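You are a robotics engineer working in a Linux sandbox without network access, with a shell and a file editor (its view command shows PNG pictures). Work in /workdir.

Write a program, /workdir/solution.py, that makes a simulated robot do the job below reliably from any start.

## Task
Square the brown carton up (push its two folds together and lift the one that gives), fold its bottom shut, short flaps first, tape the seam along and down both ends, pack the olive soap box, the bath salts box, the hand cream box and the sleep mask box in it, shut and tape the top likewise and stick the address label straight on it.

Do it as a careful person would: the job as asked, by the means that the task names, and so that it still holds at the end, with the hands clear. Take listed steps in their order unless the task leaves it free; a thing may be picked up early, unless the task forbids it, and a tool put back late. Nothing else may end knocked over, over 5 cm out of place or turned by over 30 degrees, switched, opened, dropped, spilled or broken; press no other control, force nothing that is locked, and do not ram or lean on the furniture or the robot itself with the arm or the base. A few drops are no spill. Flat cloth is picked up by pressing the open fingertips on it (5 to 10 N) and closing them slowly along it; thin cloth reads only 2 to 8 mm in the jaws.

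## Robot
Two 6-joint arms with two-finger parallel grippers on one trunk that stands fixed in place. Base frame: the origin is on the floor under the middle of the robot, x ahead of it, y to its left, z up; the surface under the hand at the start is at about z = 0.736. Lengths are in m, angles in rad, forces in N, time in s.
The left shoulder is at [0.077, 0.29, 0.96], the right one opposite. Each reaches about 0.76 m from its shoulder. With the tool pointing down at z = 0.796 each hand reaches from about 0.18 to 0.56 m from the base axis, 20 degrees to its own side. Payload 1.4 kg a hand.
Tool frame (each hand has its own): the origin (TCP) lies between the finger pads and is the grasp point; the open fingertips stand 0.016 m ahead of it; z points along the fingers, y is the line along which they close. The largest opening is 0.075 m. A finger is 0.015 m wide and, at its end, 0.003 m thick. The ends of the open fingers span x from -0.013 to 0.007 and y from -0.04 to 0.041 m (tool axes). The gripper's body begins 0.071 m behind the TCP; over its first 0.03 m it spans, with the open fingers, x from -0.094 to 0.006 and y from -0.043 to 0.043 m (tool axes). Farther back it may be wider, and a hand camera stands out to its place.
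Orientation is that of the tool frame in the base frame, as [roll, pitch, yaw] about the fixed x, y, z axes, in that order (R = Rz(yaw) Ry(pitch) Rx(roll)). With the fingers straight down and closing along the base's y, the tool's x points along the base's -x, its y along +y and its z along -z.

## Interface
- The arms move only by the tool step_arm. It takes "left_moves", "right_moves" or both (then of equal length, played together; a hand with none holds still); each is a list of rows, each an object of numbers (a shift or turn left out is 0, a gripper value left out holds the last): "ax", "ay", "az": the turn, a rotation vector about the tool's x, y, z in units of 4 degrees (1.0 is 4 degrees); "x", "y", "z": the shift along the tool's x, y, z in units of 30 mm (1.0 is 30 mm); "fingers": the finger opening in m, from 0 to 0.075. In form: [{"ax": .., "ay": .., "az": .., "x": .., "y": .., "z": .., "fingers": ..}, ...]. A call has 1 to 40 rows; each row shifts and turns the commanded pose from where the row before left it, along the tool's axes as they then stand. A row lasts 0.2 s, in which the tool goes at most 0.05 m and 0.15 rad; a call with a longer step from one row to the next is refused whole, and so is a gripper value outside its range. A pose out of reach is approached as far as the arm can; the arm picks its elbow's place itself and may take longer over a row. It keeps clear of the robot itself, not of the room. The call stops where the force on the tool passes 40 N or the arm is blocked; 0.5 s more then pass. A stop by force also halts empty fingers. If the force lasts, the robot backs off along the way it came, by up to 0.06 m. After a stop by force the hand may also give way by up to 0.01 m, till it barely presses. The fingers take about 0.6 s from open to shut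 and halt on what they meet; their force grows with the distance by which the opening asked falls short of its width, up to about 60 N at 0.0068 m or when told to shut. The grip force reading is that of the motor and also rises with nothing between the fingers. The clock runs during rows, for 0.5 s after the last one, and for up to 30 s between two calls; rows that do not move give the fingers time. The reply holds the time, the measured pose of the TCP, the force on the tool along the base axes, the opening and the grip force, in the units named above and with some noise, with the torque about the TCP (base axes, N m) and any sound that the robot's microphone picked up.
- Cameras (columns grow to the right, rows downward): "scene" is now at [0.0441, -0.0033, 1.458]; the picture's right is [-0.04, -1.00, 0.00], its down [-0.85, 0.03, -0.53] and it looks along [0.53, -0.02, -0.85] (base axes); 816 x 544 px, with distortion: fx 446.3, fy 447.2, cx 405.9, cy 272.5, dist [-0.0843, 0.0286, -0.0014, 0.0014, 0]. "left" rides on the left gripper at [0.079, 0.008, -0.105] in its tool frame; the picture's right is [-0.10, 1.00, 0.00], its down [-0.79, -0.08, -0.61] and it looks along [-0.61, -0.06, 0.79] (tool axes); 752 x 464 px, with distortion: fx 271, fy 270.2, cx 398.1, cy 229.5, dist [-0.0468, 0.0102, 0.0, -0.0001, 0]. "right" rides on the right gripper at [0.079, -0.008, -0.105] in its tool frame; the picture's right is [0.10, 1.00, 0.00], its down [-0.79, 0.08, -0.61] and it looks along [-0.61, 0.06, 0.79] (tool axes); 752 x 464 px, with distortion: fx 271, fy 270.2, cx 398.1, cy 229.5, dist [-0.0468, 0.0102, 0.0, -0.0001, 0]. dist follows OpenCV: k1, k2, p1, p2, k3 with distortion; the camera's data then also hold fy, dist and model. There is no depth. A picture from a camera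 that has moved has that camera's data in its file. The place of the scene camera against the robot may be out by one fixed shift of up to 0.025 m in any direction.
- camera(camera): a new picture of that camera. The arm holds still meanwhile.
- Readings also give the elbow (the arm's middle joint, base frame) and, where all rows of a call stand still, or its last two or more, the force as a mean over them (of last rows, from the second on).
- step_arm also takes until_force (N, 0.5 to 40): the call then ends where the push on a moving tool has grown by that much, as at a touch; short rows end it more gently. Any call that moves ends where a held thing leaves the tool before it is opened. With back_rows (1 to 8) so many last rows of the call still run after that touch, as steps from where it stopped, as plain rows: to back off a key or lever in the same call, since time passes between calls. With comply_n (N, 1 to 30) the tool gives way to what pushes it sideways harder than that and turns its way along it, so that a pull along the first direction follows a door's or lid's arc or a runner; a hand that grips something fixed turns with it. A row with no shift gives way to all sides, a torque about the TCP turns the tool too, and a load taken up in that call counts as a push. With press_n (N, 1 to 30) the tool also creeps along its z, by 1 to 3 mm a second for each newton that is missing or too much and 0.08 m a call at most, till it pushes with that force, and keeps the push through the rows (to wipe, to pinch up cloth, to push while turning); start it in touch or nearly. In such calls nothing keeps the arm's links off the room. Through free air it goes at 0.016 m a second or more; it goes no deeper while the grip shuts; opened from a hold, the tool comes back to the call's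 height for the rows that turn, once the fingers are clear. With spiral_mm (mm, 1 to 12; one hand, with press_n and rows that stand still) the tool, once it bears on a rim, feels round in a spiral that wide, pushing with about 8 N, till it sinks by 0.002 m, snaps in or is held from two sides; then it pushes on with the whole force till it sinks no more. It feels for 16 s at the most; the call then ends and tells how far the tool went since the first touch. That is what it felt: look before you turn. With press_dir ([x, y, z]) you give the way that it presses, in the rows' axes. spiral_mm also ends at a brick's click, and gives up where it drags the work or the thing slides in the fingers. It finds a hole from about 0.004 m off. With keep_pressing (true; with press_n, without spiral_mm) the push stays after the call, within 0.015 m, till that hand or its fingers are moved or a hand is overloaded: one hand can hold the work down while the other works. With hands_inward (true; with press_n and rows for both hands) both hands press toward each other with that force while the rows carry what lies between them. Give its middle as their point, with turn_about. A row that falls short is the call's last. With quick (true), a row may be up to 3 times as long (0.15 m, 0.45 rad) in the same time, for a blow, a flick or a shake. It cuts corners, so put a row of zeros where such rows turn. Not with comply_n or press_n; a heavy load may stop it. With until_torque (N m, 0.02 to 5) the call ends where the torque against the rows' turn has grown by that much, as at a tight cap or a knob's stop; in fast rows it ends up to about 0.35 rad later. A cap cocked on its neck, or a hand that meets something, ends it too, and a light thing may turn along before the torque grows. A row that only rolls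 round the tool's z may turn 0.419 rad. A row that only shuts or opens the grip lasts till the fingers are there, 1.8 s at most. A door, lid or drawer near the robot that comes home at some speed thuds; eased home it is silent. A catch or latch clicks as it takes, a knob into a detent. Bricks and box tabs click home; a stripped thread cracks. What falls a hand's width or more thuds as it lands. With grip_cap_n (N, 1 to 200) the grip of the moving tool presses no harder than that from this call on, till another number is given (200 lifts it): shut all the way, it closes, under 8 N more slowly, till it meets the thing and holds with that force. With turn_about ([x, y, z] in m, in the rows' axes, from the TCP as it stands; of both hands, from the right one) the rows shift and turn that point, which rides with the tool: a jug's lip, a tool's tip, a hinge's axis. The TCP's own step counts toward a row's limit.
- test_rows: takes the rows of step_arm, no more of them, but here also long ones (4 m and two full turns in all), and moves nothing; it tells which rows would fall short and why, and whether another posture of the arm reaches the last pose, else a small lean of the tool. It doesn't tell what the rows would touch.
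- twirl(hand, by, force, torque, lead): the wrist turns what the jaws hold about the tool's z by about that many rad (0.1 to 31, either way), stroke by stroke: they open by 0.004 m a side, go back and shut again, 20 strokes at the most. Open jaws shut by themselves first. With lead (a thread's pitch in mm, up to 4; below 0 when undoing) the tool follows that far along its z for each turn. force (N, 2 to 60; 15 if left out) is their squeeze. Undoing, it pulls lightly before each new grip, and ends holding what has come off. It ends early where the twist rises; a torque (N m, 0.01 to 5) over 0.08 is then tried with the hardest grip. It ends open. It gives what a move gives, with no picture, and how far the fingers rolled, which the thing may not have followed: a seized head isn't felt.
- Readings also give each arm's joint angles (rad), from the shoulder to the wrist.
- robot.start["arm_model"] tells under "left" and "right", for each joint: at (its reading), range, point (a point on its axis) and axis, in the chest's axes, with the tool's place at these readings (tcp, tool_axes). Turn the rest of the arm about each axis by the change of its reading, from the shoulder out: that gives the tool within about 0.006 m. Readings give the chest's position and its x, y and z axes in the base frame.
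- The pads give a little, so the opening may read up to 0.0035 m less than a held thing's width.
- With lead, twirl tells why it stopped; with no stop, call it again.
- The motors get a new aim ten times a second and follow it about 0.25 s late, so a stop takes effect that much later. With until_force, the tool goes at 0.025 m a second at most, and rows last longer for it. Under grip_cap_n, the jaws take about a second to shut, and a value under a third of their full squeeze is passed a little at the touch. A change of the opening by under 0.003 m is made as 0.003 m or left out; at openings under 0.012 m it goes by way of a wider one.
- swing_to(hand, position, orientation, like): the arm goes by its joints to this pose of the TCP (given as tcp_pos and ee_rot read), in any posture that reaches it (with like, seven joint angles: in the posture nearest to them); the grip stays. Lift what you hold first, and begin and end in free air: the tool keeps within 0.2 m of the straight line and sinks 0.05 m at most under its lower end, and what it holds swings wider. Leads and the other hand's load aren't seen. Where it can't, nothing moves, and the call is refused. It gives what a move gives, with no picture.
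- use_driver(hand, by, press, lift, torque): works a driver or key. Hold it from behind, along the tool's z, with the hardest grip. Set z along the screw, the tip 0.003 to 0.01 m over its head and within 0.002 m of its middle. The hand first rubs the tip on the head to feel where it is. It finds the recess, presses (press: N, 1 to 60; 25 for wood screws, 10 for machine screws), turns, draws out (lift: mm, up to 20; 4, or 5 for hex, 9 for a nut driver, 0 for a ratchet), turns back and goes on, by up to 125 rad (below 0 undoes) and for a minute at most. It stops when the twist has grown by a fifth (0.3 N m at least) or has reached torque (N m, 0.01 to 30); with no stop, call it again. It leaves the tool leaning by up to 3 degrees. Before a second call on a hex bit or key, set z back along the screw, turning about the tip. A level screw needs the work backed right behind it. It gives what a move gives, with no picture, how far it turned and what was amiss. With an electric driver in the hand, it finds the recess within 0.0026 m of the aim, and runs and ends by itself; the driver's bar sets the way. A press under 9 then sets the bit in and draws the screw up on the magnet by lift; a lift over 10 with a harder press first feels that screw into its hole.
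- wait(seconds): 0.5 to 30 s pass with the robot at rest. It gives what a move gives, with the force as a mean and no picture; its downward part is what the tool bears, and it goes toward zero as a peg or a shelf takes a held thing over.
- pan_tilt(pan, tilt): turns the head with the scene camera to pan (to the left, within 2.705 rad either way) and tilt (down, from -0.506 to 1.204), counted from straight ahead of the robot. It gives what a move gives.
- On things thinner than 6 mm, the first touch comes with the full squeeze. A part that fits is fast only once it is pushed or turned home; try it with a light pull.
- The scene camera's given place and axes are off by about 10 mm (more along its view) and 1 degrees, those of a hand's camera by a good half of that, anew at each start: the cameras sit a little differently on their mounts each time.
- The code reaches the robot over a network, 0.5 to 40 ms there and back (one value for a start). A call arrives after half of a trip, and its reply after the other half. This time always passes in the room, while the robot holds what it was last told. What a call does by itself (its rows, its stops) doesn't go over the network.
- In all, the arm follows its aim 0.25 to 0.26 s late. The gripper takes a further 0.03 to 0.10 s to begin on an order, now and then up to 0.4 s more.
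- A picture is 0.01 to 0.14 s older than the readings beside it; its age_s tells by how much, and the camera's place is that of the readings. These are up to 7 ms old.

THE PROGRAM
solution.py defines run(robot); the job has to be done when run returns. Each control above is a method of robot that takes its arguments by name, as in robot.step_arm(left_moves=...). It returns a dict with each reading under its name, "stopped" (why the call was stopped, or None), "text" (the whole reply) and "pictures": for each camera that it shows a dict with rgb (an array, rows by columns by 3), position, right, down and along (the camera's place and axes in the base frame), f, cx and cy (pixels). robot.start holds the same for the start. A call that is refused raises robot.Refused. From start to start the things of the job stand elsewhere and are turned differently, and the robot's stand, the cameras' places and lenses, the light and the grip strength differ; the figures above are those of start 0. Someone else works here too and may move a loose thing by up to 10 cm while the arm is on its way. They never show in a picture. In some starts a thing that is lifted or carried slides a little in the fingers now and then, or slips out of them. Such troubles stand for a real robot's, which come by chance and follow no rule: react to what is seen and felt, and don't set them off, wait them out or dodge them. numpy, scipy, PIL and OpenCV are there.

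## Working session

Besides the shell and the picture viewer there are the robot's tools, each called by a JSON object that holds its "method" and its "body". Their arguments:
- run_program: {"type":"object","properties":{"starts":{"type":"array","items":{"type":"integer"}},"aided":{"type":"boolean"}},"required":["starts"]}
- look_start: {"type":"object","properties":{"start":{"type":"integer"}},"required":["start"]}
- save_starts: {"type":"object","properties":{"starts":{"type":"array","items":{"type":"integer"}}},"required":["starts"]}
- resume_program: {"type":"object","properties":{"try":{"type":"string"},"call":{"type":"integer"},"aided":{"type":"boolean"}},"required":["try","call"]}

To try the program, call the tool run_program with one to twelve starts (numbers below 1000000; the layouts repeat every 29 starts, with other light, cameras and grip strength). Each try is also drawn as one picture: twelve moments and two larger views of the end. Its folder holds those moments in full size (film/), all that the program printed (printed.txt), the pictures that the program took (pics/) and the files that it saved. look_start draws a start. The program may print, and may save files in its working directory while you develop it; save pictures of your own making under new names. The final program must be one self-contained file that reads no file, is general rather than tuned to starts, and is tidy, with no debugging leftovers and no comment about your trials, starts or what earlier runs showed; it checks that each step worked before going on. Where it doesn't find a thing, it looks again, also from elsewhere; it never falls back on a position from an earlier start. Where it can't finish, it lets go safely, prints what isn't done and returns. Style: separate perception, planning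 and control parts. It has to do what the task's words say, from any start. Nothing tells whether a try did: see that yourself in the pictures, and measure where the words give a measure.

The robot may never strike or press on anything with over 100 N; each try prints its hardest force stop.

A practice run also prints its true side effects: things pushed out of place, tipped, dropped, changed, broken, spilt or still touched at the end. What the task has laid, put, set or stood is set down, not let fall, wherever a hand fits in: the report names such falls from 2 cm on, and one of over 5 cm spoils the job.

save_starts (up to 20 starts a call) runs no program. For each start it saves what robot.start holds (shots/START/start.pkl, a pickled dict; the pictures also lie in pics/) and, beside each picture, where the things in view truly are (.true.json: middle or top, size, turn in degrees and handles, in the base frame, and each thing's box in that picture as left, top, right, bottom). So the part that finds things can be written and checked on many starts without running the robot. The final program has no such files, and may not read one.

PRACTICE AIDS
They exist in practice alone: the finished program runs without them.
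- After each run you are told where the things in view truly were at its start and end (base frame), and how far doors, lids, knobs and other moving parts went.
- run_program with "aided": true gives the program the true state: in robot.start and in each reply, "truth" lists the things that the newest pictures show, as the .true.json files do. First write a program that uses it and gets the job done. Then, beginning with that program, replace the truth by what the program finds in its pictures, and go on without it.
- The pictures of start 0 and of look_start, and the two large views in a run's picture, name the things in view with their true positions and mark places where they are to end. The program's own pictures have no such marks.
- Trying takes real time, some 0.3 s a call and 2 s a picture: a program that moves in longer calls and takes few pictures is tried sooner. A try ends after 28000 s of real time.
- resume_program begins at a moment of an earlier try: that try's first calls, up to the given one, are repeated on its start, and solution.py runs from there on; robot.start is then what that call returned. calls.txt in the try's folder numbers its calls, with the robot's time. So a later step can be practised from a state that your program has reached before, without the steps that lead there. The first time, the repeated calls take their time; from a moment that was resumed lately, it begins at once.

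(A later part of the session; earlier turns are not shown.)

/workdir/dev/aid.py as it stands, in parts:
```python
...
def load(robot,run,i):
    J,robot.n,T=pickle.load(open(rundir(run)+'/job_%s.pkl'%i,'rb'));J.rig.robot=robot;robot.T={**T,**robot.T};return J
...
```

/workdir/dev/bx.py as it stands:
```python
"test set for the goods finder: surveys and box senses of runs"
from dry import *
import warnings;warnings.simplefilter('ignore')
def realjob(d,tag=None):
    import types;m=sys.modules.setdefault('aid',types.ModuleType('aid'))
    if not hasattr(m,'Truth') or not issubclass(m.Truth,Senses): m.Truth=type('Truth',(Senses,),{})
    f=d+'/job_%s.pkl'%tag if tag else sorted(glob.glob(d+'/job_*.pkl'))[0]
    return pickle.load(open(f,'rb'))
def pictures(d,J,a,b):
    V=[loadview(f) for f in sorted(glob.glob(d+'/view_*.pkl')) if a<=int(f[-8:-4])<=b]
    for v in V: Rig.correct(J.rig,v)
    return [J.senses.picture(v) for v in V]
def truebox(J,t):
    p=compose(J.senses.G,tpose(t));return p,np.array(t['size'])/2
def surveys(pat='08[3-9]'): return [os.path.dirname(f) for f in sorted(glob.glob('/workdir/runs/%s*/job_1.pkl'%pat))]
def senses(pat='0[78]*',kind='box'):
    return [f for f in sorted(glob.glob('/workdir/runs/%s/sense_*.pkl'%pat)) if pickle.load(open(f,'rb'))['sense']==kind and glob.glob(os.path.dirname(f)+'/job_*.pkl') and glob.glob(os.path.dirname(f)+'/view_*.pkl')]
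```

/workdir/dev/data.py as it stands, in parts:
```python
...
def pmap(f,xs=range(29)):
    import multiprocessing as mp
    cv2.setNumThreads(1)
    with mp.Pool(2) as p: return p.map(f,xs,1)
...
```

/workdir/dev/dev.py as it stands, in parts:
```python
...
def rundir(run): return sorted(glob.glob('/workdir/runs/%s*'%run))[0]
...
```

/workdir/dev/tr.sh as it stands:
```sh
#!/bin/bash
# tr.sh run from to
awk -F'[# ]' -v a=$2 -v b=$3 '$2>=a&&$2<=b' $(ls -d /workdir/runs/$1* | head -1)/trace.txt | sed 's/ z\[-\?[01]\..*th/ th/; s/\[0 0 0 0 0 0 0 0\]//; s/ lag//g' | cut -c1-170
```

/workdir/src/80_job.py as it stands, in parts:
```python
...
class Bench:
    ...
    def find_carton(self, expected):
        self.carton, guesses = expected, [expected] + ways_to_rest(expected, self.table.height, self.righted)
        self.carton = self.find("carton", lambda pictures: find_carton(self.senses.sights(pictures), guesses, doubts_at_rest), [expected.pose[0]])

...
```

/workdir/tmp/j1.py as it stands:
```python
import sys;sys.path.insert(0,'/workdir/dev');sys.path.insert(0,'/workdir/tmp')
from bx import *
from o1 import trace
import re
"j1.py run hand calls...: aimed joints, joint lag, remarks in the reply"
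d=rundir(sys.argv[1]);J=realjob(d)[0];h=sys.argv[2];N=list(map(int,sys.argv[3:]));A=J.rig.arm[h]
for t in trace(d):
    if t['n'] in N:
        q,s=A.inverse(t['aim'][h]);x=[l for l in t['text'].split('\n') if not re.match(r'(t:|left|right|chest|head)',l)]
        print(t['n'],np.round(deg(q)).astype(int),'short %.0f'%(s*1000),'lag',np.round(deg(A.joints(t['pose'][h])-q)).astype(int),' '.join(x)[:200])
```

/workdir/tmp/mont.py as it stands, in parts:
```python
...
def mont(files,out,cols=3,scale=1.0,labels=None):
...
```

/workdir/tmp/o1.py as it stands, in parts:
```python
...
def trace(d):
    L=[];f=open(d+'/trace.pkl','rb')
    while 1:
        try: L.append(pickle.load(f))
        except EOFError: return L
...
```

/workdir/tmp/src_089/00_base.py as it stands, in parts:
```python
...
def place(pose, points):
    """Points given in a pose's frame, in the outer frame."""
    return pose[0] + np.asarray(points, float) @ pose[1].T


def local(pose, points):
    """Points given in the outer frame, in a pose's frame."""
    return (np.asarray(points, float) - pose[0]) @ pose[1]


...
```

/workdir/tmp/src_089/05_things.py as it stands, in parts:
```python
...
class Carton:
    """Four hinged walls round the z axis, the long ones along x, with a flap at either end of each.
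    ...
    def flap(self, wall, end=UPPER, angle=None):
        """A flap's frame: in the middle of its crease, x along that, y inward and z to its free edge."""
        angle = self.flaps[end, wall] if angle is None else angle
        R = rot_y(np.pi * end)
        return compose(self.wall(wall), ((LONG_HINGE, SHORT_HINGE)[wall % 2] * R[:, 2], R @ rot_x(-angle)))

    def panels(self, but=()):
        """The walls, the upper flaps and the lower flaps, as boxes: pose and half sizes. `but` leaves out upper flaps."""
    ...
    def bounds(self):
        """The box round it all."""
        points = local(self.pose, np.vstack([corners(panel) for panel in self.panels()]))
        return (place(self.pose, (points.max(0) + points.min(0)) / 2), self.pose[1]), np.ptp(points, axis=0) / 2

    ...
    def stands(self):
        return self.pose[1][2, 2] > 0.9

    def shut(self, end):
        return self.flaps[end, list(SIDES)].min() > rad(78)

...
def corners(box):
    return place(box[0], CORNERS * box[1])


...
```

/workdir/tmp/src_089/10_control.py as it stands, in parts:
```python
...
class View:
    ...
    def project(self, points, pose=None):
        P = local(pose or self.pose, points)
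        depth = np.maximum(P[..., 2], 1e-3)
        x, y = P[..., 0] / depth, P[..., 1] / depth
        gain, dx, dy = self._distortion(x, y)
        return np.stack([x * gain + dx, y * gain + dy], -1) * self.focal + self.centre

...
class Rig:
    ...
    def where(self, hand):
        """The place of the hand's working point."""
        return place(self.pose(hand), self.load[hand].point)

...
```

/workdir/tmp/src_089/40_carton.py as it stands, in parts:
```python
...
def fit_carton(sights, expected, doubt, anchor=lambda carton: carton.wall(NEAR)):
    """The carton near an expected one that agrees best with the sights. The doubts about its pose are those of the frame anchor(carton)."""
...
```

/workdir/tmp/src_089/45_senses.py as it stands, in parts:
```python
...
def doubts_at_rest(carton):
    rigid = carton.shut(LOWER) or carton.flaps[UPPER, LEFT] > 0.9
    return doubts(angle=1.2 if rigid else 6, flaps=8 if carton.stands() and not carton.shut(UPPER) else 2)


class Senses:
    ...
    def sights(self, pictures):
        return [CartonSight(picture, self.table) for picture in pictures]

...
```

```bash
cd /workdir && grep -v "heard: rip\|^==" runs/089_start50/log.txt | cut -c1-170 | head -36 | tail -28; cat dev/dry.py | tail -40
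```

```text
  #257 heard: snap
tape shares [1.0, 1.0, 0.5]
Trouble with shutting and taping the bottom: the tape does not hold all the way.
> #295 tape (0.43 -0.15 -51) 
  #343 heard: snap
tape shares [1.0, 1.0, 1.0]
> #361 lay_down (0.42 -0.13 -93) 
> #381 set_upright (0.41 -0.20 -93) 
Trouble with turning the carton over: it does not stand on its bottom.
> #422 set_upright (0.41 -0.19 -93) 
> #442 move_box (0.38 -0.01 -3) 
> #461 pack (-0.04 0.05 0) 
> #487 move_box (0.38 -0.01 -3) 
> #509 pack (0.04 0.05 180) 
#535 find carton d[2 0 -1] r[0 0 0] th91 up[2 -1 2 12] lo[89 90 89 90] ERR d[-1 0 -3] r[0 -1 0] th1 up[2 -1 2 11] lo[0 0 0 0] ag0.85
> #535 move_box (0.39 -0.02 -17) 
> #557 pack (-0.05 -0.03 0) 
> #584 move_box (0.38 -0.01 -3) 
> #605 pack (0.05 -0.02 180) 1 put_box:589 r.work, 1 put_box:590 r.work
> #631 shift_open (0.41 -0.12 -91) 
#636 carton d[0 0 3] r[1 1 0] th91 up[4 1 -1 18] lo[89 90 89 90] ERR d[-1 1 1] r[2 0 0] th0 up[3 1 0 16] lo[-1 0 -1 0] ag0.75
#645 find carton d[8 -2 -1] r[0 0 -2] th91 up[4 1 2 20] lo[89 90 89 90] ERR d[0 0 0] r[0 0 -1] th0 up[2 1 0 19] lo[0 0 0 0] ag0.85
> #645 tuck (0.44 -0.12 -99) -16 tuck:254 arms, -15 tuck:255 arms
Trouble with shutting and taping the top: the arms have no room for it.
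#648 find carton d[0 0 -1] r[0 0 0] th91 up[3 1 1 20] lo[89 90 89 90] ERR d[0 0 -1] r[0 0 -1] th0 up[2 1 0 18] lo[0 0 0 0] ag0.86
> #654 shift_open (0.43 -0.11 -97) -17 tuck:254 arms, -16 tuck:255 arms
#669 find carton d[-1 5 -1] r[0 0 -2] th91 up[3 1 1 17] lo[89 90 89 90] ERR d[0 -1 -1] r[0 0 -1] th0 up[2 1 2 16] lo[0 0 0 0] ag0.84
> #669 tuck (0.41 -0.13 -92) -14 tuck:255 arms, -14 tuck:254 arms
    def steer(s,h): pass
    def follow(s,paths,fingers=None,hold=0,**k):
        s.t+=.5+.2*(hold+max(map(len,paths.values())))
        for h,p in paths.items(): s.aim[h]=p[-1]
        s.w.update(fingers or {})
class Echo:
    def __getattr__(s,n): return lambda e=None,*a:e
def take(s,hand,thickness,load=Load(),most=200): s.rig.w[hand]=max(thickness,.0004);s.bear(hand,load)
Performance.take=take
def find(J,name,finder,*places):
    J.rest();return {'carton':J.carton,'tape gun':J.gun,'label':J.label}.get(name) or J.goods.get(name) or finder.keywords['guess']
Bench.find=find;sol.tape_shares=lambda *a:[1]
LOG=[]
_perf=Job.perform;DONE=[];T0=[0]
def perform(s,p):
    if p.ease()<.001 or VERB: LOG.append('%s%s %s [%.0fs]'%(p.manoeuvre.func.__name__,brief(result(p)),worst(p),time.process_time()-T0[0]))
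    DONE.append(p.manoeuvre.func.__name__)
    try: return _perf(s,p)
    finally: T0[0]=time.process_time()
Job.perform=perform;Performance.let_go=lambda s:0
VERB='-v' in sys.argv
def job(s):
    rig,f,B,g,l,tb=W(s);rig.__class__=FakeRig;rig.t=0;rig.w=dict.fromkeys(HANDS,OPEN)
    J=Job(rig,Echo());J.table,J.carton,J.goods,J.gun,J.gun_home,J.label=tb,lying(f,rad(2)),B,g,g,l;return J
def from_run(run,tag):
    "a Job saved by a real run, on the fake rig"
    import types;m=sys.modules.setdefault('aid',types.ModuleType('aid'))
    if not hasattr(m,'Truth'): m.Truth=type('Truth',(),{})
    J=pickle.load(open(rundir(run)+'/job_%s.pkl'%tag,'rb'))[0];rig=J.rig;rig.w={h:rig.width(h) for h in HANDS};rig.__class__=FakeRig;rig.t=0;J.senses=Echo();return J
def at(s,a): J=job(s);J.__dict__.update(pickle.load(open('/workdir/tmp/dry%d_%d.pkl'%(s,a),'rb')));return J
def one(s):
    LOG.clear();DONE.clear();t=time.process_time();J=job(s);J.rest();end='ok'
    a,b=[int(x) for x in sys.argv[2:4]] if len(sys.argv)>3 else (1,99)
    if a>1: J.__dict__.update(pickle.load(open('/workdir/tmp/dry%d_%d.pkl'%(s,a),'rb')))
    try:
        for i,(n,f) in list(enumerate(J.steps()))[a:b+1]:
            f();pickle.dump({k:v for k,v in J.__dict__.items() if k!='senses'},open('/workdir/tmp/dry%d_%d.pkl'%(s,i+1),'wb'))
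    except Unfinished as e: end='FAIL %d %s: %s'%(i,n,e)
    print('%d %s sim %.0f cpu %.0f %s'%(s,end,J.rig.t,time.process_time()-t,' '.join('%s*%d'%(k,DONE.count(k)) for k in('move_gun','shift_flat','shift_open','shift_shut','move_box') if k in DONE))+''.join('\n    '+l for l in LOG),flush=True)
if __name__=='__main__': pmap(one,eval(sys.argv[1]))
```

```bash
cd /workdir && sed -n 1,120p src/40_carton.py; cat > tmp/k1.py <<'E'
import sys;sys.path.insert(0,'/workdir/dev')
from bx import *
"k1.py run sense...: overlay of fitted (red) and true (green) carton"
d=rundir(sys.argv[1]);J=realjob(d)[0];ims=[]
def draw(im,v,c,col,o,z):
    for p,h in c.panels()[:8]:
        cv2.polylines(im,[np.int32((v.project(place(p,np.array([(-1,0,-1),(1,0,-1),(1,0,1),(-1,0,1)])*h))-o)*z*8)],True,col,1,cv2.LINE_AA,3)
for n in sys.argv[2:]:
    S=pickle.load(open(d+'/sense_%04d.pkl'%abs(int(n)),'rb'));J.senses.usual=S['usual']
    for P in pictures(d,J,*S['views'])[:3]:
        v=P.view;c=S['got'] or S['true'];px=v.project(corners(c.bounds()));m=(px.max(0)+px.min(0))/2;r=np.ptp(px,axis=0).max()/2+5;z=210/r;o=m-r
        im=cv2.warpAffine(bgr(v),np.array([[z,0,-o[0]*z],[0,z,-o[1]*z]]),(420,420),flags=cv2.INTER_CUBIC)
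        if int(n)>0: draw(im,v,S['true'],(0,255,0),o,z);draw(im,v,c,(0,0,255),o,z)
        ims.append(im)
mont(ims,'/workdir/tmp/m0.png',3,1)
E
rm -f tmp/m0.png; grep "find carton" runs/089_start50/trace.txt | cut -c1-5 | tr '\n' ' '; python3 tmp/k1.py 089_start50 535 -535 -277
```

```text
# ======================================================================================
# Perception: the carton, by its outline and its edges
# ======================================================================================

RIM = np.array([(x, 0.0, z) for z in (-1, 1) for x in np.linspace(-0.88, 0.88, 8)]
               + [(x, 0.0, z) for x in (-1, 1) for z in np.linspace(-0.75, 0.75, 4)])
RIM_STEP = np.where(np.abs(RIM[:, :1]) < 1, 0.25 * X, 0.5 * UP)
RIM_USED = ((RIM[:, 2] > -1) | (np.arange(12)[:, None] < 4)).ravel()       # a crease counts once


def rim_points(boxes, rim=RIM):
    middles, axes, halves = boxes
    return (middles[:, None] + (rim * halves[:, None]) @ axes.transpose(0, 2, 1)).reshape(-1, 3)[RIM_USED]


def depths(view, boxes, pixels):
    """The depth at which the rays through some pixels first meet one of the boxes; infinite if they miss."""
    middles, axes, halves = boxes
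    eyes, slopes = (view.pose[0] - middles)[:, None] @ axes, 1 / (view.rays(pixels) @ axes + 1e-12)
    middle, half = -eyes * slopes, halves[:, None] * np.abs(slopes)
    entry, leave = (middle - half).max(2), (middle + half).min(2)
    return np.where((entry < leave) & (leave > 0), entry, np.inf).min(0)


class CartonSight:
    """What one picture says about the carton: where board shows, and where edges do. Off the table, brown says little."""

    EDGE_WORTH = 3.0      # an edge counts as much as so many pixels of outline

    def __init__(self, picture, table):
        self.view, self.open = picture.view, picture.open
        self.board = (2 * picture.board() - 1) * (1 - picture.red()) * picture.open
        rays = coarse_rays(self.view)
        backed_by_table = table.inset(self.view.pose[0] + rays * (table.height - self.view.pose[0][2]) / np.minimum(rays[..., 2:], -1e-6)) > 0
        self.evidence = np.minimum(self.board, 0.15 + 0.85 * cv2.resize(np.float32(backed_by_table), self.open.shape[::-1]))
        self.slopes = np.dstack([cv2.Sobel(picture.light, -1, *order) * picture.open / 8 for order in ((1, 0), (0, 1))])

    def edges(self, boxes):
        """The rim points in sight: indices, pixels, steps along the edge, normals, and 1 or -1 by the side that is off the carton."""
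        view, points = self.view, rim_points(boxes)
        pixels, depth = view.project(points), local(view.pose, points)[:, 2]
        shown = np.flatnonzero((depth > 0.05) & (sample(self.open, pixels) > 0.5) & (depths(view, boxes, pixels) > depth - 0.008))
        pixels, scale = pixels[shown], view.focal[0] / depth[shown, None]
        steps, faces = (view.project(rim_points(boxes, RIM + by)[shown]) - pixels for by in (RIM_STEP, Y))
        normals = steps[:, ::-1] * (1, -1) / norm(steps, axis=1, keepdims=True)
        off = [np.all([np.isinf(depths(view, boxes, pixels + side * by * scale * normals)) for by in (0.004, 0.014)], 0) for side in (1, -1)]
        outward = off[0] * 1.0 - off[1]
        return shown, pixels + (outward * np.abs(np.sum(faces * normals, 1)))[:, None] * normals, steps, normals, outward

    def profiles(self, image, pixels, steps, normals, offsets):
        """Across each piece of edge: the values of an image, and the evidence of an edge."""
        spots = pixels[:, None, None] + offsets[:, None, None] * normals[:, None, None] + vec(-0.33, 0, 0.33)[:, None] * steps[:, None, None]
        slopes = sample(self.slopes, spots)
        across = np.sum(slopes * normals[:, None, None], -1) ** 2
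        return sample(image, spots).mean(2), self.EDGE_WORTH * ((across / (np.sum(slopes ** 2, -1) + 0.025 ** 2)) ** 2).mean(2)

    def support(self, carton):
        """How well the picture agrees with a carton. Edges that fall on each other count once."""
        _, pixels, steps, normals, _ = self.edges(stacked(carton.panels()))
        edge = self.profiles(self.evidence, pixels, steps, normals, np.arange(-2.0, 2.1))[1].max(1) - 0.3 * self.EDGE_WORTH
        lengths, offsets = norm(steps, axis=1), pixels - pixels[:, None]
        overlaps = np.clip((lengths + lengths[:, None]) / 2 - norm(offsets, axis=2), 0, np.minimum(lengths, lengths[:, None]))
        lengths *= lengths / np.sum(overlaps * (np.abs(np.sum(offsets * normals[:, None], 2)) < 4) * (normals @ normals.T) ** 4, 1)
        return (covered(self.view, self.evidence, list(map(corners, carton.panels()))) + 3 * edge @ lengths) * self.weight(carton)

    def weight(self, carton):
        return max(norm(self.view.pose[0] - carton.pose[0]), 0.15) / self.view.focal[0] / 0.025

    def linearised(self, carton, varied, reach):
        """How far each rim point in sight moves across its edge toward the varied cartons, and its scores up to `reach` either way."""
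        shown, pixels, steps, normals, outward = self.edges(stacked(carton.panels()))
        places = np.array([self.view.project(rim_points(stacked(one.panels()))[shown]) for one in [carton] + varied])
        board, edge = self.profiles(self.evidence, pixels, steps, normals, np.arange(-reach, reach + 1.0))
        scores = outward[:, None] * (np.cumsum(board, 1) - board / 2) + ndimage.gaussian_filter1d(edge, 0.7 + reach / 30, 1)
        return np.sum((places[1:] - places[0]) * normals, 2).T, scores * norm(steps, axis=1, keepdims=True) * self.weight(carton)


def doubts(across=0.015, height=0.001, tilt=0.7, yaw=5.0, angle=3.0, flaps=8.0):
    """How far a carton may be from what is expected of it; the angles are given in degrees."""
    return np.r_[across, across, height, rad([tilt, tilt, yaw, angle]), rad(flaps) * np.ones(4)]


def fit_carton(sights, expected, doubt, anchor=lambda carton: carton.wall(NEAR)):
    """The carton near an expected one that agrees best with the sights. The doubts about its pose are those of the frame anchor(carton)."""
    rng, z, (point, axes) = np.random.default_rng(0), np.zeros(len(doubt)), anchor(expected)

    def varied(z):
        x = z * doubt
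        carton = Carton(expected.pose, expected.angle + x[6], expected.flaps + np.outer((1, 0), x[7:]))
        return carton.moved(anchor(carton), (point + x[:3], turn(x[3:6]) @ axes))

    for spread, reach in ((1.3, 45), (0.7, 25), (0.3, 12), (0.12, 6)):
        carton, neighbours = varied(z), [varied(z + 0.01 * step) for step in np.eye(len(z))]
        motions, scores = map(np.vstack, zip(*(sight.linearised(carton, neighbours, reach) for sight in sights)))
        middle, covariance, rows = z, spread ** 2 * np.eye(len(z)), np.arange(len(scores)) * (2 * reach + 1)
        for _ in range(14):
            brood = rng.multivariate_normal(middle, covariance, 240)
            part, whole = np.modf(np.clip(100 * (brood - z) @ motions.T + reach, 0, 2 * reach - 0.01) + rows)
            totals = np.sum(scores.take(whole.astype(int)) * (1 - part) + scores.take(whole.astype(int) + 1) * part, 1)
            steps = brood[np.argsort(2 * np.sum(brood ** 2, 1) - totals)[:30]] - middle
            middle, covariance = middle + steps.mean(0), 0.3 * covariance + 0.7 * steps.T @ steps / len(steps)
        z = middle
    return varied(z)


def support(sights, carton):
    return sum(sight.support(carton) for sight in sights)


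def agreement(sights, carton):
    """The share of a carton's outline that has board inside it, and an edge or something else outside."""
    sums = np.zeros(2)
    for sight in sights:
        _, pixels, steps, normals, outward = sight.edges(stacked(carton.panels()))
        board, edge = sight.profiles(sight.board, pixels, steps, normals * outward[:, None], np.linspace(-0.26, 0.26, 7) / sight.weight(carton))
        ends = np.maximum(1 - board[:, -1], 2 * edge[:, 2:-2].max(1) / sight.EDGE_WORTH) * np.maximum(board[:, 0], 0) / 2
        weights = np.abs(outward) * norm(steps, axis=1) * sight.weight(carton)
        sums += weights @ ends, weights.sum()
#87 f #129  #168  #207  #271  #277  #358  #381  #401  #404  #442  #487  #535  #584  #631  #645  #648  #669  #672  #693  #713  
```

View /workdir/tmp/m0.png

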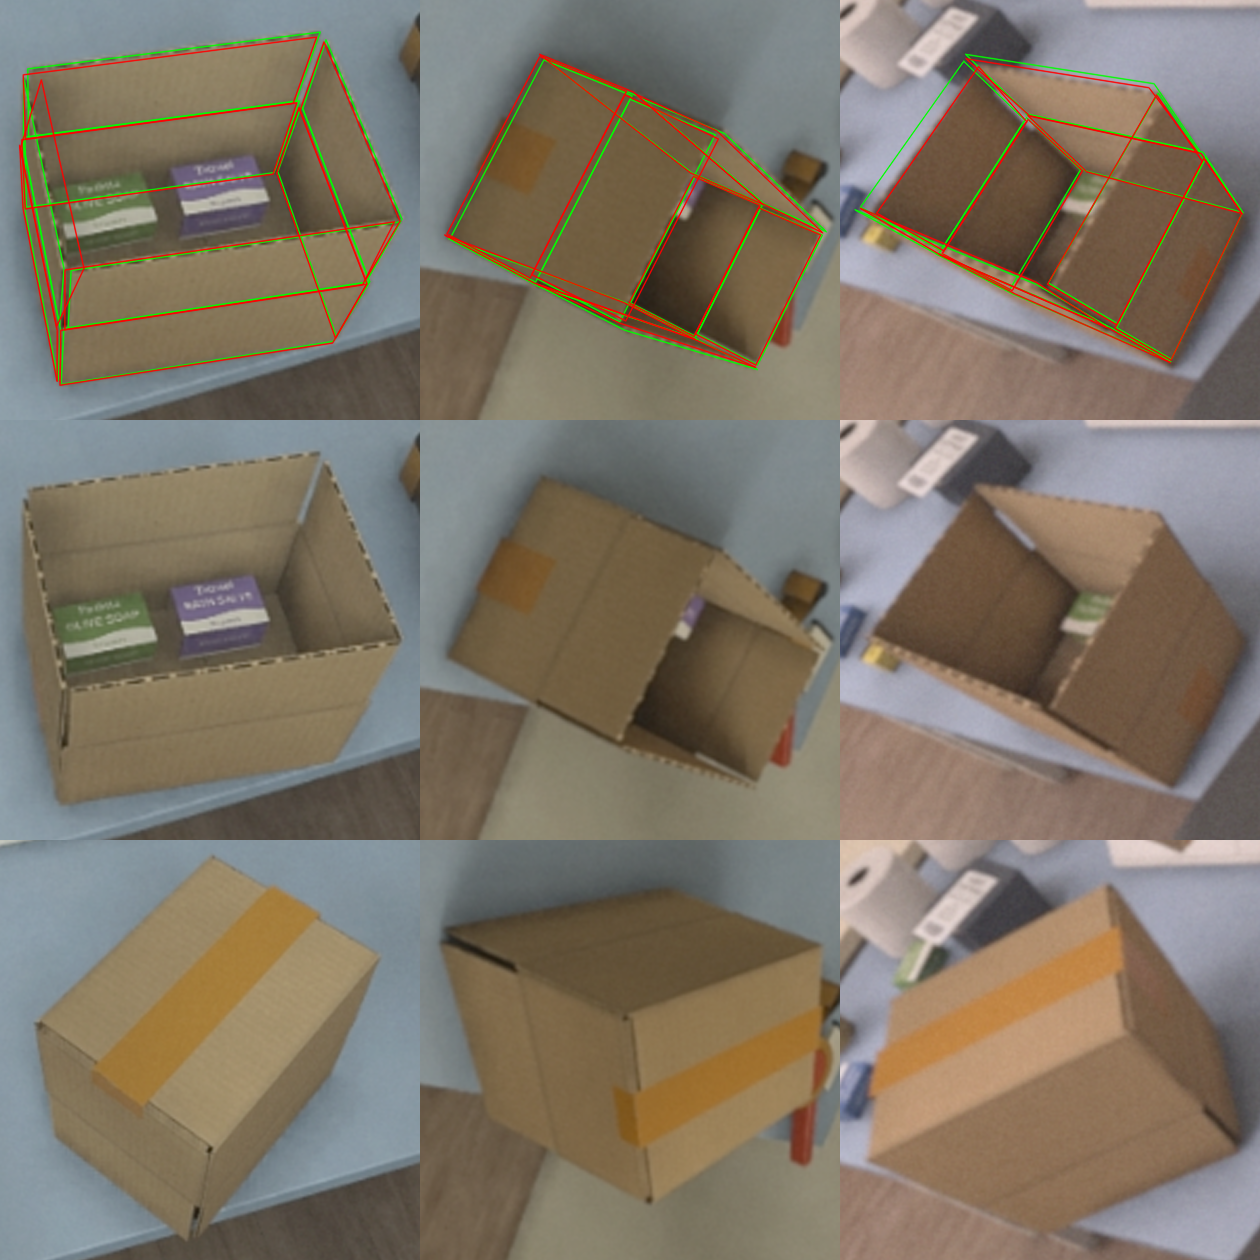

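```bash
cd /workdir && cat > tmp/k2.py <<'E'
import sys;sys.path.insert(0,'/workdir/dev')
from bx import *
"k2.py 'glob': redo the carton finds of runs in sequence; flap errors"
def one(d):
    J=realjob(d)[0];o=[];prev=None
    for f in sorted(glob.glob(d+'/sense_*.pkl')):
        S=pickle.load(open(f,'rb'))
        if S['sense']!='carton' or S['true'] is None or S['got'] is None: continue
        e,t,g=S['expected'],S['true'],S['got']
        if not(g.stands() and not g.shut(UPPER)): continue
        if len(sys.argv)>2:
            if prev is not None: e=Carton(e.pose,e.angle,np.where(e.flaps==prev[0].flaps,prev[1].flaps,e.flaps))
            J.senses.usual=S['usual'];s=J.senses.sights(pictures(d,J,*S['views']))
            g=find_carton(s,[e],doubts_at_rest) if S['find'] else fit_carton(s,e,doubts_at_rest(e))
            if g is None: print(f,'NONE');continue
            if S['find']: prev=S['got'],g
        E=[local(t.flap(w),place(g.flap(w),FLAP*UP))[1]*1000 for w in range(4)]
        E=[x if abs(x)<45 else 0 for x in E];o.append(np.abs(E))
    o=np.array(o);print(d[-11:],len(o),'rms',np.round(np.sqrt((o**2).mean(0))),'max',np.round(o.max(0)),flush=True);return o
A=np.vstack(pmap(one,sorted(glob.glob('/workdir/runs/'+sys.argv[1]))));print(np.round(np.sqrt((A**2).mean(0)),1),(A>10).sum(0))
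E
python3 tmp/k2.py '08[89]_*' | sort | cut -c4-; dev/tr.sh 089_start50 250 262 | cut -c1-90;  dev/tr.sh 089_start50 381 404 | cut -c1-130 | grep -v rest:; grep heard runs/089_start50/log.txt | head -14 | tr '\n' ' '
```

```text
_start39 24 rms [4. 2. 3. 3.] max [7. 7. 7. 6.]
_start40 24 rms [3. 2. 2. 5.] max [ 4.  5.  4. 21.]
_start41 26 rms [3. 2. 3. 3.] max [5. 4. 8. 9.]
_start42 25 rms [3. 2. 3. 5.] max [ 4.  6.  7. 19.]
_start44 28 rms [4. 2. 3. 4.] max [ 6.  5.  6. 14.]
_start45 24 rms [4. 2. 2. 5.] max [ 6.  6.  4. 22.]
_start46 13 rms [7. 1. 2. 3.] max [25.  3.  5. 10.]
_start47 24 rms [4. 1. 1. 4.] max [ 6.  2.  4. 13.]
_start44 25 rms [4. 2. 2. 6.] max [ 6.  6.  6. 24.]
_start46 25 rms [12.  2.  2.  3.] max [45.  4.  5. 13.]
_start48 28 rms [4. 1. 2. 6.] max [ 7.  3.  9. 26.]
_start49 24 rms [4. 1. 2. 4.] max [ 7.  5.  7. 12.]
_start50 27 rms [ 2.  2.  3. 12.] max [ 4.  3. 10. 26.]
_start51 22 rms [3. 2. 2. 4.] max [ 5.  5.  7. 13.]
_start52 24 rms [5. 2. 7. 8.] max [ 8.  5. 32. 34.]
_start53 22 rms [3. 2. 3. 2.] max [6. 3. 6. 5.]
_start54 10 rms [ 9.  4. 19.  2.] max [16.  8. 35.  3.]
_start55 25 rms [4. 2. 4. 6.] max [ 7.  6. 17. 27.]
_start56 16 rms [4. 1. 2. 3.] max [5. 1. 4. 5.]
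_start57 23 rms [4. 2. 2. 2.] max [5. 8. 4. 4.]
7 1.8 4.  5.3] [ 6  0  6 27]
#250 run_tape:448 r[-2 1 0] P[-4 -1 -3] w21.9 C[429 -151 864] y-53 th89 [90 90 90 90 0 0 0
#251 run_tape:449 r[-2 1 -2] P[-4 -1 3] w21.9 C[429 -151 864] y-53 th89 [90 90 90 90 0 0 0
#252 run_tape:450 r[-6 4 -5] P[-1 0 1] w21.9 C[429 -151 864] y-53 th89 [90 90 90 90 0 0 0 
#253 run_tape:451 r[-4 4 -4] P[0 0 1] w21.9 C[429 -151 864] y-53 th89 [90 90 90 90 0 0 0 -
#254 run_tape:453 l[0 1 1] P[-2 2 -12] w0.0 r[-3 5 -4] P[3 -4 1] w21.9 C[433 -153 864] y-5
#255 run_tape:453 l[0 1 1] P[-2 2 -12] w0.0 r[-1 8 1] P[2 -5 1] w21.9 C[433 -153 864] y-51
#256 run_tape:453 l[0 1 1] P[-2 2 -12] w0.0 r[-1 8 1] P[1 -5 1] w21.9 C[433 -153 864] y-51
#257 run_tape:453 l[0 1 1] P[-2 2 -12] w0.0 r[-4 6 1] P[2 -5 2] w21.9 C[433 -153 864] y-51
#258 run_tape:453 l[0 1 1] P[-2 2 -12] w0.0 r[-4 8 2] P[2 -5 1] w21.9 C[433 -152 864] y-51
#259 run_tape:454 l[0 0 2] P[0 0 -10] w0.0 r[-3 -3 -3] P[0 0 1] w21.9 C[432 -153 864] y-51
#260 run_tape:455 l[-1 0 0] P[0 0 0] w0.0 C[432 -153 864] y-51 th89 [90 90 90 90 1 0 0 -1]
#261 run_tape:456 l[-1 0 -1] P[0 0 0] w0.0 C[432 -153 864] y-51 th89 [90 90 90 90 1 0 0 -1
#262 tape:397 r[-1 -2 -5] P[1 0 0] w21.9 C[431 -153 864] y-52 th90 [90 90 0 90 1 0 0 0]
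#381 find carton d[2 3 -4] r[0 -1 0] th90 up[89 91 86 91] lo[0 0 0 0] ERR d[2 3 -2] r[0 1 0] th0 up[-1 0 0 0] lo[0 -1 0 0] ag0.73
#382 roll_over:479 l[-2 2 -3] P[1 -2 -1] w0.0 C[418 -135 816] y-91 th90 [90 0 90 0 0 1 1 -1]
#383 roll_over:479 r[-4 -6 -7] P[8 4 1] w0.0 C[418 -135 816] y-91 th90 [90 0 90 0 0 1 1 -1]
#384 roll_over:479 l[-1 0 -3] P[0 -1 0] w0.0 r[-2 1 -1] P[8 4 2] w0.0 C[418 -135 816] y-91 th90 [90 0 90 0 0 1 1 -1]
#385 roll_over:479 l[3 -1 6] P[1 -1 -1] w0.0 r[1 0 4] P[8 5 1] w0.0 C[418 -135 816] y-91 th90 [90 0 90 0 0 1 1 -1]
#388 carton d[-1 -1 2] r[0 -1 1] th88 up[88 91 86 91] lo[0 0 0 0] ERR d[1 2 1] r[0 0 0] th-1 up[-2 0 -4 0] lo[0 -1 -1 1] ag0.85
#389 roll_over:481 l[2 -1 7] P[1 -2 -1] w0.0 r[-2 0 2] P[8 6 -1] w0.0 C[418 -136 816] y-91 th90 [0 0 0 0 0 1 1 -1]
#390 roll_over:482 l[2 -2 7] P[0 -12 0] w0.0 r[-4 2 1] P[7 16 1] w0.0 C[419 -136 816] y-92 th90 [0 0 0 0 0 1 1 -1]
#391 roll_over:485 l[1 -2 10] P[0 -12 0] w0.0 r[2 1 -4] P[7 14 1] w0.0 C[429 -165 838] y-91 th90 [0 0 0 0 0 1 1 -1]
#392 roll_over:485 l[-2 -8 18] P[0 -10 0] w0.0 r[14 -3 -13] P[1 12 0] w0.0 C[448 -212 842] y-91 th90 [0 0 0 0 0 1 1 -1]
#393 roll_over:485 l[-2 -9 20] P[-1 -9 0] w0.0 r[12 -2 -28] P[1 11 2] w0.0 C[450 -216 835] y-94 th90 [0 0 0 0 0 1 1 -1]
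#394 roll_over:487 l[-1 0 1] P[-1 -9 0] w0.0 r[12 2 -23] P[1 11 -2] w0.0 C[451 -209 816] y-94 th90 [0 0 0 0 0 1 1 -1]
#395 roll_over:487 l[2 2 2] P[0 -1 0] w0.0 r[10 -1 -25] P[1 1 0] w0.0 C[452 -209 816] y-94 th90 [0 0 0 0 0 1 1 -1]
#396 roll_over:487 l[0 0 7] P[0 0 1] w0.0 r[13 -3 -26] P[1 1 0] w0.0 C[452 -210 816] y-94 th90 [0 0 0 0 0 1 1 -1]
#401 find carton d[1 37 30] r[-90 1 -1] th90 up[90 90 89 90] lo[0 0 0 0] ERR d[2 2 0] r[0 1 0] th1 up[0 0 -1 0] lo[0 -1 -1 0] ag0.
#404 find carton d[1 1 0] r[0 0 -1] th90 up[89 90 89 90] lo[0 0 0 0] ERR d[3 3 0] r[0 1 -1] th1 up[-1 0 -1 0] lo[0 -1 -1 0] ag0.80
  #236 heard: rip   #241 heard: rip   #242 heard: rip   #246 heard: rip, rip   #247 heard: rip   #248 heard: rip   #249 heard: rip   #250 heard: rip   #254 heard: rip   #257 heard: snap   #322 heard: rip   #324 heard: rip   #326 heard: rip   #328 heard: rip 
```

```bash
cd /workdir && python3 tmp/j1.py 089_start50 right 383 384 385 389 391 392 393 396; for s in 46 48 51 55 44; do echo == $s; grep -B2 "slipped\|met some\|out of reach" runs/089_start$s/log.txt | cut -c1-130 | grep -v heard; done; cat > tmp/lg.py <<'E'
import sys,re,glob
"large lags in the traces"
for f in sorted(glob.glob('/workdir/runs/%s/trace.txt'%sys.argv[1])):
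    o=[]
    for l in open(f):
        for h,a,p in re.findall(r'([lr]) lag\[([-\d ]+)\] P\[([-\d ]+)\]',l):
            a=list(map(int,a.split()));n=sum(x*x for x in a)**.5
            if n>int(sys.argv[2]): o.append('%s %s %s%d/%d'%(*l.split()[:2],h,n,sum(int(x)**2 for x in p.split())**.5))
    print(f[18:25],' | '.join(o))
E
python3 tmp/lg.py '089_*' 27
```

```text
383 [-26  31 160 -68  21 -19] short -366 lag [-1  0 -1  6 -1 -5] 
384 [-26  31 160 -68  21 -19] short -366 lag [ 0  0  0  1 -1  0] 
385 [-26  31 160 -68  21 -19] short -366 lag [ 0  0  0 -2  0  1] 
389 [-20  34 163 -80  27 -12] short -377 lag [ 0  0  1 -2  0  2] 
391 [-25  14 152 -30  26 -23] short -333 lag [ 1  1  0 -1  1  0] 
392 [-26  24 112  41  38 -33] short -179 lag [ 1  2  0 -6  1  3] 
393 [-22  49  80  75  49 -24] short -83 lag [ 1  2  0 -7  2  3] 
396 [-24  61  67  84  52 -25] short -55 lag [ 1  2  0 -7  3  5] 
== 46
> #323 lay_down (0.37 -0.16 -96) -0 roll_over:479 l.self, 2 roll_over:481 l.self
> #343 set_upright (0.38 -0.20 -98) 
Trouble with turning the carton over: the right hand has slipped or is caught.
--
> #450 move_box (0.33 -0.02 1) 
> #472 pack (-0.04 0.05 0) 
Trouble with packing the olive soap box: the right hand has met something.
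> #511 pack (-0.04 0.05 0) 
Trouble with packing the olive soap box: the right hand has met something.
== 48
> #137 tuck (0.42 -0.16 -97) 
#144 carton d[-2 3 3] r[2 2 1] th66 up[-1 -3 -5 -3] lo[0 0 0 0] ERR d[1 5 -8] r[1 -3 0] th1 up[-1 -4 -3 5] lo[0 0 0 0] ag0.72
Trouble with shutting and taping the bottom: the left hand has slipped or is caught.
#161 find carton d[7 -14 -1] r[-1 -2 -6] th84 up[2 1 0 4] lo[0 0 0 0] ERR d[-1 2 0] r[0 1 0] th1 up[2 2 2 -11] lo[0 0 0 0] ag0.83
> #179 tuck (0.40 -0.16 -98) 
Trouble with shutting and taping the bottom: the work has moved out of reach.
== 51
Trouble with shutting and taping the top: the right hand has slipped or is caught.
== 55
Trouble with shutting and taping the top: the right hand has slipped or is caught.
== 44
> #700 take_label  -3 lay_label:696 r.J4, 3 lay_label:702 arms
> #709 lay_label  -2 lay_label:696 r.J4, 1 lay_label:702 arms
Trouble with sticking the label on: the right hand has slipped or is caught.
start44 #221 put_back:725 r39/2 | #719 lay_label:701 r36/2 | #721 back_off:721 l38/9
start46 #354 roll_over:485 r29/9 | #355 roll_over:485 r32/11 | #356 roll_over:487 r42/11 | #413 put_box:585 l119/25 | #473 pick_box:566 r27/12 | #512 pick_box:566 r31/12 | #513 pick_box:566 r30/12 | #516 back_off:721 r27/13 | #541 pick_box:566 r30/12 | #542 pick_box:566 r31/12 | #568 pick_box:566 r27/11 | #569 pick_box:566 r37/7 | #597 pick_box:566 r28/5 | #647 pick_box:566 r27/12
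start48 #151 tuck:256 l55/15
start49 
start50 #393 roll_over:485 r30/11 | #396 roll_over:487 r29/1 | #721 tuck:243 l32/11 | #722 tuck:245 l31/9 | #723 tuck:245 l33/9
start51 #621 lay_gun:372 r37/4 | #626 put_back:726 r27/3
start52 
start53 
start54 #283 tape:397 r215/22
start55 #322 put_box:585 r243/16 | #643 lay_gun:372 r35/2 | #648 put_back:726 r41/3
start56 
start57 
```

```bash
cd /workdir && python3 tmp/j1.py 089_start46 right 344 345 346 347 351 353 356 473 512 513 541 542 543 568 569 570 597 647 648 649;python3 tmp/j1.py 089_start51 right 610 615 619 620 621 ;python3 tmp/j1.py 089_start55 right 640 641 642 643 648; python3 tmp/j1.py 089_start44 right 710 711 712 719; python3 tmp/j1.py 089_start50 left 715 716 721; dev/tr.sh 089_start46 472 476 | cut -c1-100;  dev/tr.sh 089_start46 540 549 | cut -c1-100; dev/tr.sh 089_start51 616 627 | cut -c1-100
```

```text
344 [-63  13 105  69  26 107] short -156 lag [ 0  1  0 -1  1 -1] 
345 [-35  23 160 -41  15 -34] short -367 lag [ -1   1  -3  12   0 -11] 
346 [-35  23 160 -41  15 -34] short -367 lag [-1 -1  0  1  0  0] 
347 [-35  23 160 -41  15 -34] short -367 lag [ 0  0  0 -3  0  2] 
351 [-29  28 165 -65  20 -19] short -389 lag [-1  0  2 -4 -1  3] 
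353 [-30  11 153 -18  22 -28] short -337 lag [ 1  1  0 -3 -1  2] 
356 [-25  56  82  76  46 -20] short -90 lag [  1   0   2 -14   1  10] 
473 [36 58 60 73 82 34] short -41 lag [ 1 -1  7 -4  1  0] 
512 [39 43 75 64 74 30] short -73 lag [ 1  1  5 -3  1 -1] 
513 [41 50 74 64 80 40] short -69 lag [ 1  1  5 -4  1 -1] 
541 [40 41 79 60 73 30] short -81 lag [ 1  0  6 -3  1 -1] 
542 [41 48 77 60 79 40] short -77 lag [ 1  0  6 -3  1  0] 
543 [41 48 77 60 79 40] short -77 lag [0 0 0 0 0 0] 
568 [ 31  25  78  57  61 -57] short -79 lag [ 1 -1  6 -3  1 -1] 
569 [ 65  46  80  53 103 -97] short -84 lag [ 2  0  6 -4 -1  1] 
570 [ 65  46  80  53 103 -97] short -84 lag [0 1 0 0 0 0] 
597 [  57   44   89   49  113 -111] short -108 lag [ 1  1  5 -4  0  0] 
647 [33 65 46 80 81 35] short -20 lag [ 1 -2  9 -5  1  0] 
648 [33 65 46 80 81 35] short -20 lag [ 0 -1  3 -3  0  0] 
649 [33 65 46 80 81 35] short -20 lag [ 0  0  0 -3  0  0] 
610 [ 79  14 147 -74 136 -51] short -310 lag [0 0 0 0 0 0] 
615 [ 69   8 157 -79 127 -34] short -355 lag [ 1  0 -1 -1  0 -1] 
619 [-53  38  92  50  93 101] short -116 lag [0 0 0 0 0 0] 
620 [-53  38  92  50  93 101] short -116 lag [ 0  0 -1  1  0  0] 
621 [-53  44  95  42  93 101] short -125 lag [ 0 -1 -1 -1 -4  0] 
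640 [-50  45  82  53  88  99] short -90 lag [ 0  1 -1  0  0  0] 
641 [-50  45  82  53  88  99] short -90 lag [ 0  0  1 -1  0  0] 
642 [-50  45  82  53  88  99] short -90 lag [ 0  0 -1  1  0  0] 
643 [-50  50  85  45  88  99] short -97 lag [ 0 -1 -1  0 -3  0] 
648 [-49  50  84  46  90 100] short -95 lag [ 0 -2 -1  0 -3  0] 
710 [ -10   50   49   92   63 -111] short -24 lag [ 0  0  2 -5  1  0] 
711 [ -10   50   49   92   63 -111] short -24 lag [ 0  0  0 -5  0  0] 
712 [ -10   50   49   92   63 -111] short -24 lag [ 0  0  0 -5  0  0] 
719 [  3  31  90  62  62 -96] short -110 lag [ 0  0 -1  9  0  0] 
715 [ 55  44  56  74 127  55] short -35 lag [ 0 -1  1  0  0  0] 
716 [ 55  44  56  74 127  55] short -35 lag [0 0 0 0 0 0] 
721 [ 48  30  88  41 119  48] short -104 lag [ 1 -3 -2  2  1  0] 
#472 find box d[5 3 0] r[0 0 1] ERR d[1 1 -1] r[0 0 2]
#473 pick_box:566 r[-15 -10 -21] P[3 0 12] w71.1 C[362 -216 791] y-97 th88 [90 90 90 90 0 0 1 0]
#474 pick_box:566 r[-6 -1 -4] P[4 -1 15] w71.1 C[362 -216 791] y-97 th88 [90 0 90 90 0 0 1 0]
#475 perform:157 l[0 2 -1] P[0 0 0] w0.0 r[-12 -8 -18] P[3 -1 10] w71.1 C[362 -216 791] y-97 th88 [9
#476 perform:157 r[-14 -8 -20] P[3 -1 11] w75.1 C[362 -216 791] y-97 th88 [90 90 90 90 0 0 1 0]
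#540 find label d[1 0 0] r[0 0 -1] ERR d[-1 -2 -2] r[0 0 0]
#541 pick_box:566 r[-19 -10 -22] P[3 -3 12] w71.3 C[362 -216 791] y-97 th88 [90 90 90 90 0 0 1 0]
#542 pick_box:566 r[-20 -12 -21] P[4 -1 12] w71.3 C[362 -216 791] y-97 th88 [90 90 90 90 0 0 1 0]
#543 pick_box:566 r[0 0 -2] P[3 -2 12] w71.3 C[362 -216 791] y-97 th88 [90 0 90 90 0 0 1 0]
#544 pick_box:566 r[1 1 -1] P[3 -2 13] w71.3 C[362 -216 791] y-97 th88 [90 0 90 90 0 0 1 0]
#546 box d[-3 1 0] r[0 0 2] ERR d[-4 1 -1] r[0 0 0]
#547 pick_box:570 r[3 1 2] P[2 -2 12] w71.3 C[362 -216 791] y-97 th88 [90 0 90 90 0 0 1 0]
#548 pick_box:570 r[-3 -2 -1] P[3 -2 12] w71.3 C[362 -216 791] y-97 th88 [90 90 90 90 0 0 1 0]
#549 pick_box:570 r[-2 1 1] P[3 -2 12] w71.3 C[362 -216 791] y-97 th88 [90 90 90 90 0 0 1 0]
#616 run_tape:454 l[2 -4 2] P[0 0 -10] w0.0 r[-4 -1 -9] P[-1 0 0] w21.8 C[409 -164 790] y-60 th89 [0
#617 run_tape:455 l[2 -2 -1] P[0 0 0] w0.0 C[409 -164 790] y-60 th89 [0 0 0 90 90 90 90 90]
#618 run_tape:456 l[0 0 -3] P[-1 1 0] w0.0 C[409 -164 790] y-60 th89 [0 0 0 90 90 90 90 90]
#619 tape:397 r[-1 0 1] P[0 0 0] w21.8 C[409 -163 790] y-60 th89 [0 0 0 0 0 90 90 0]
#620 tape:397 r[1 0 -1] P[0 0 0] w21.8 C[409 -163 790] y-60 th89 [0 0 0 0 0 90 90 0]
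#621 lay_gun:372 r[16 -5 33] P[1 0 -4] w21.8 C[409 -163 790] y-60 th89 [0 0 0 0 0 90 90 0]
#622 perform:157 l[0 1 -3] P[0 0 0] w0.0 r[1 0 1] P[0 0 0] w21.8 C[409 -163 790] y-60 th89 [0 0 0 0 
#623 put_back:725 r[-1 -1 4] P[1 0 -1] w21.8 C[409 -163 790] y-60 th89 [0 0 0 0 0 90 90 0]
#624 put_back:725 r[2 0 4] P[1 0 -1] w21.8 C[409 -163 790] y-60 th89 [0 0 0 0 0 90 90 0]
#625 put_back:725 r[0 -1 -4] P[0 0 0] w21.8 C[409 -163 790] y-60 th89 [0 0 0 0 0 90 90 0]
#626 put_back:726 r[14 -5 23] P[1 0 -3] w21.8 C[409 -163 790] y-60 th89 [0 0 0 0 0 90 90 0]
#627 perform:157 r[3 -4 -1] P[-1 0 0] w46.8 C[409 -163 790] y-60 th89 [0 0 0 0 0 90 90 0]
```

```bash
cd /workdir && cat > tmp/x.py <<'E'
import sys;sys.path.insert(0,'/workdir/dev');sys.path.insert(0,'/workdir/tmp')
from bx import *
from o1 import trace
import re
K=Counter()
for d in sorted(glob.glob('/workdir/runs/08[89]_*')):
    realjob(d)
    for t in trace(d):
        for l in t['text'].split('\n'):
            if not re.match(r'(t:|left_|right_|chest|head|heard)',l): K[re.sub(r'[-\d.]+','N',l)[:150]]+=1
print(K)
E
python3 tmp/x.py; grep -E "rest:37 r|tour.* r " runs/089_start46/trace.txt | cut -d' ' -f1,4-9 | tr '\n' ' '; echo;  grep -E "rest:37 r|tour.* r " runs/089_start50/trace.txt | cut -d' ' -f1,4-9 | tail -22| tr '\n' ' '; sed -n 343,347p runs/089_start46/calls.txt | cut -c1-200
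```

```text
Counter({"right joints allow a turn about the tool's z of: [N, N]": 6838, "left joints allow a turn about the tool's z of: [N, N]": 5367, 'stops so far: N': 484, 'stopped in row N (left hand): the held thing left the tool; the commanded pose is now the measured one': 9, 'the right forearm leant on something, up to N N': 2, 'stopped in row N (right hand): the held thing left the tool; the commanded pose is now the measured one': 2, 'stopped in row N (right hand): the arm was blocked (hand on something outside); the commanded pose is now the measured one': 1, "right hand out of reach, approached as far as the arm can: row N (row N: the arm would meet the robot's body; short by N m and N rad)": 1})
#29 lag[-1 2 1] P[0 0 0] #31 lag[0 -1 0] P[0 0 -1] #33 lag[0 0 -1] P[0 0 1] #35 lag[-1 0 -3] P[-1 0 2] #37 lag[0 0 1] P[0 0 0] #39 lag[0 2 2] P[3 -2 -2] #41 lag[-1 0 -2] P[0 0 1] #43 lag[0 -2 -1] P[-1 1 1] #45 lag[-1 0 -1] P[1 -1 -1] #47 lag[-1 3 -2] P[0 0 0] #49 lag[0 3 -2] P[0 0 0] #51 lag[0 1 -2] P[0 0 1] #54 lag[0 1 -3] P[0 0 0] #99 lag[-4 2 -5] P[2 0 0] #131 lag[-2 0 -3] P[0 1 0] #174 lag[1 2 -8] P[-3 0 1] #191 lag[1 -1 -8] P[-2 0 1] #213 lag[-1 0 -10] P[0 0 1] #317 lag[2 -4 -10] P[-4 1 2] #340 lag[1 -1 -7] P[-1 0 1] #361 lag[0 0 -8] P[-2 0 2] #399 lag[0 -2 -7] P[0 0 1] #418 lag[-1 -1 -9] P[1 -1 1] #479 lag[1 -2 -12] P[-1 0 2] #518 lag[1 -3 -12] P[0 -1 2] #519 lag[0 -3 -10] P[0 -1 2] #564 lag[3 -3 -14] P[-4 0 3] #591 lag[-1 -1 -14] P[1 -1 2] #592 lag[1 1 -12] P[-1 -1 2] #619 lag[1 -3 -11] P[-1 0 2] #668 lag[2 -2 -5] P[1 -1 1] #685 lag[-1 -1 -9] P[2 -1 1] #707 lag[0 -1 -10] P[-1 0 2] #814 lag[0 -5 -7] P[1 0 1] #839 lag[0 0 -7] P[0 -1 2] #864 lag[-1 0 -1] P[1 -1 1] #879 lag[0 -1 -1] P[1 0 1] #893 lag[0 -1 -9] P[0 -1 2] 
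#43 lag[-2 0 -1] P[0 0 0] #45 lag[-1 0 -4] P[0 0 1] #47 lag[-1 1 -3] P[0 0 1] #49 lag[0 -1 -1] P[1 0 0] #51 lag[0 0 -4] P[0 0 2] #54 lag[0 1 -3] P[0 -1 0] #84 lag[0 0 -2] P[-1 0 0] #126 lag[2 -3 -4] P[-1 0 1] #143 lag[1 0 -7] P[-1 0 1] #165 lag[2 -3 -4] P[-1 0 1] #268 lag[2 -1 -4] P[-1 -1 1] #355 lag[1 -3 -5] P[1 -1 0] #378 lag[2 -4 -6] P[-1 0 1] #398 lag[2 -3 -7] P[-2 0 1] #439 lag[3 -4 -5] P[-2 0 1] #484 lag[3 -2 -7] P[-2 -1 1] #532 lag[2 -3 -1] P[0 0 1] #581 lag[0 -2 -6] P[1 -1 0] #627 lag[3 -6 -6] P[-2 0 1] #628 lag[3 -5 -6] P[-2 0 1] #666 lag[2 -2 -8] P[-1 -1 1] #690 lag[1 -2 -7] P[0 -1 1] 343 637.0 s camera
344 649.0 s step_arm
345 656.7 s step_arm
346 657.4 s step_arm
347 658.3 s step_arm
```

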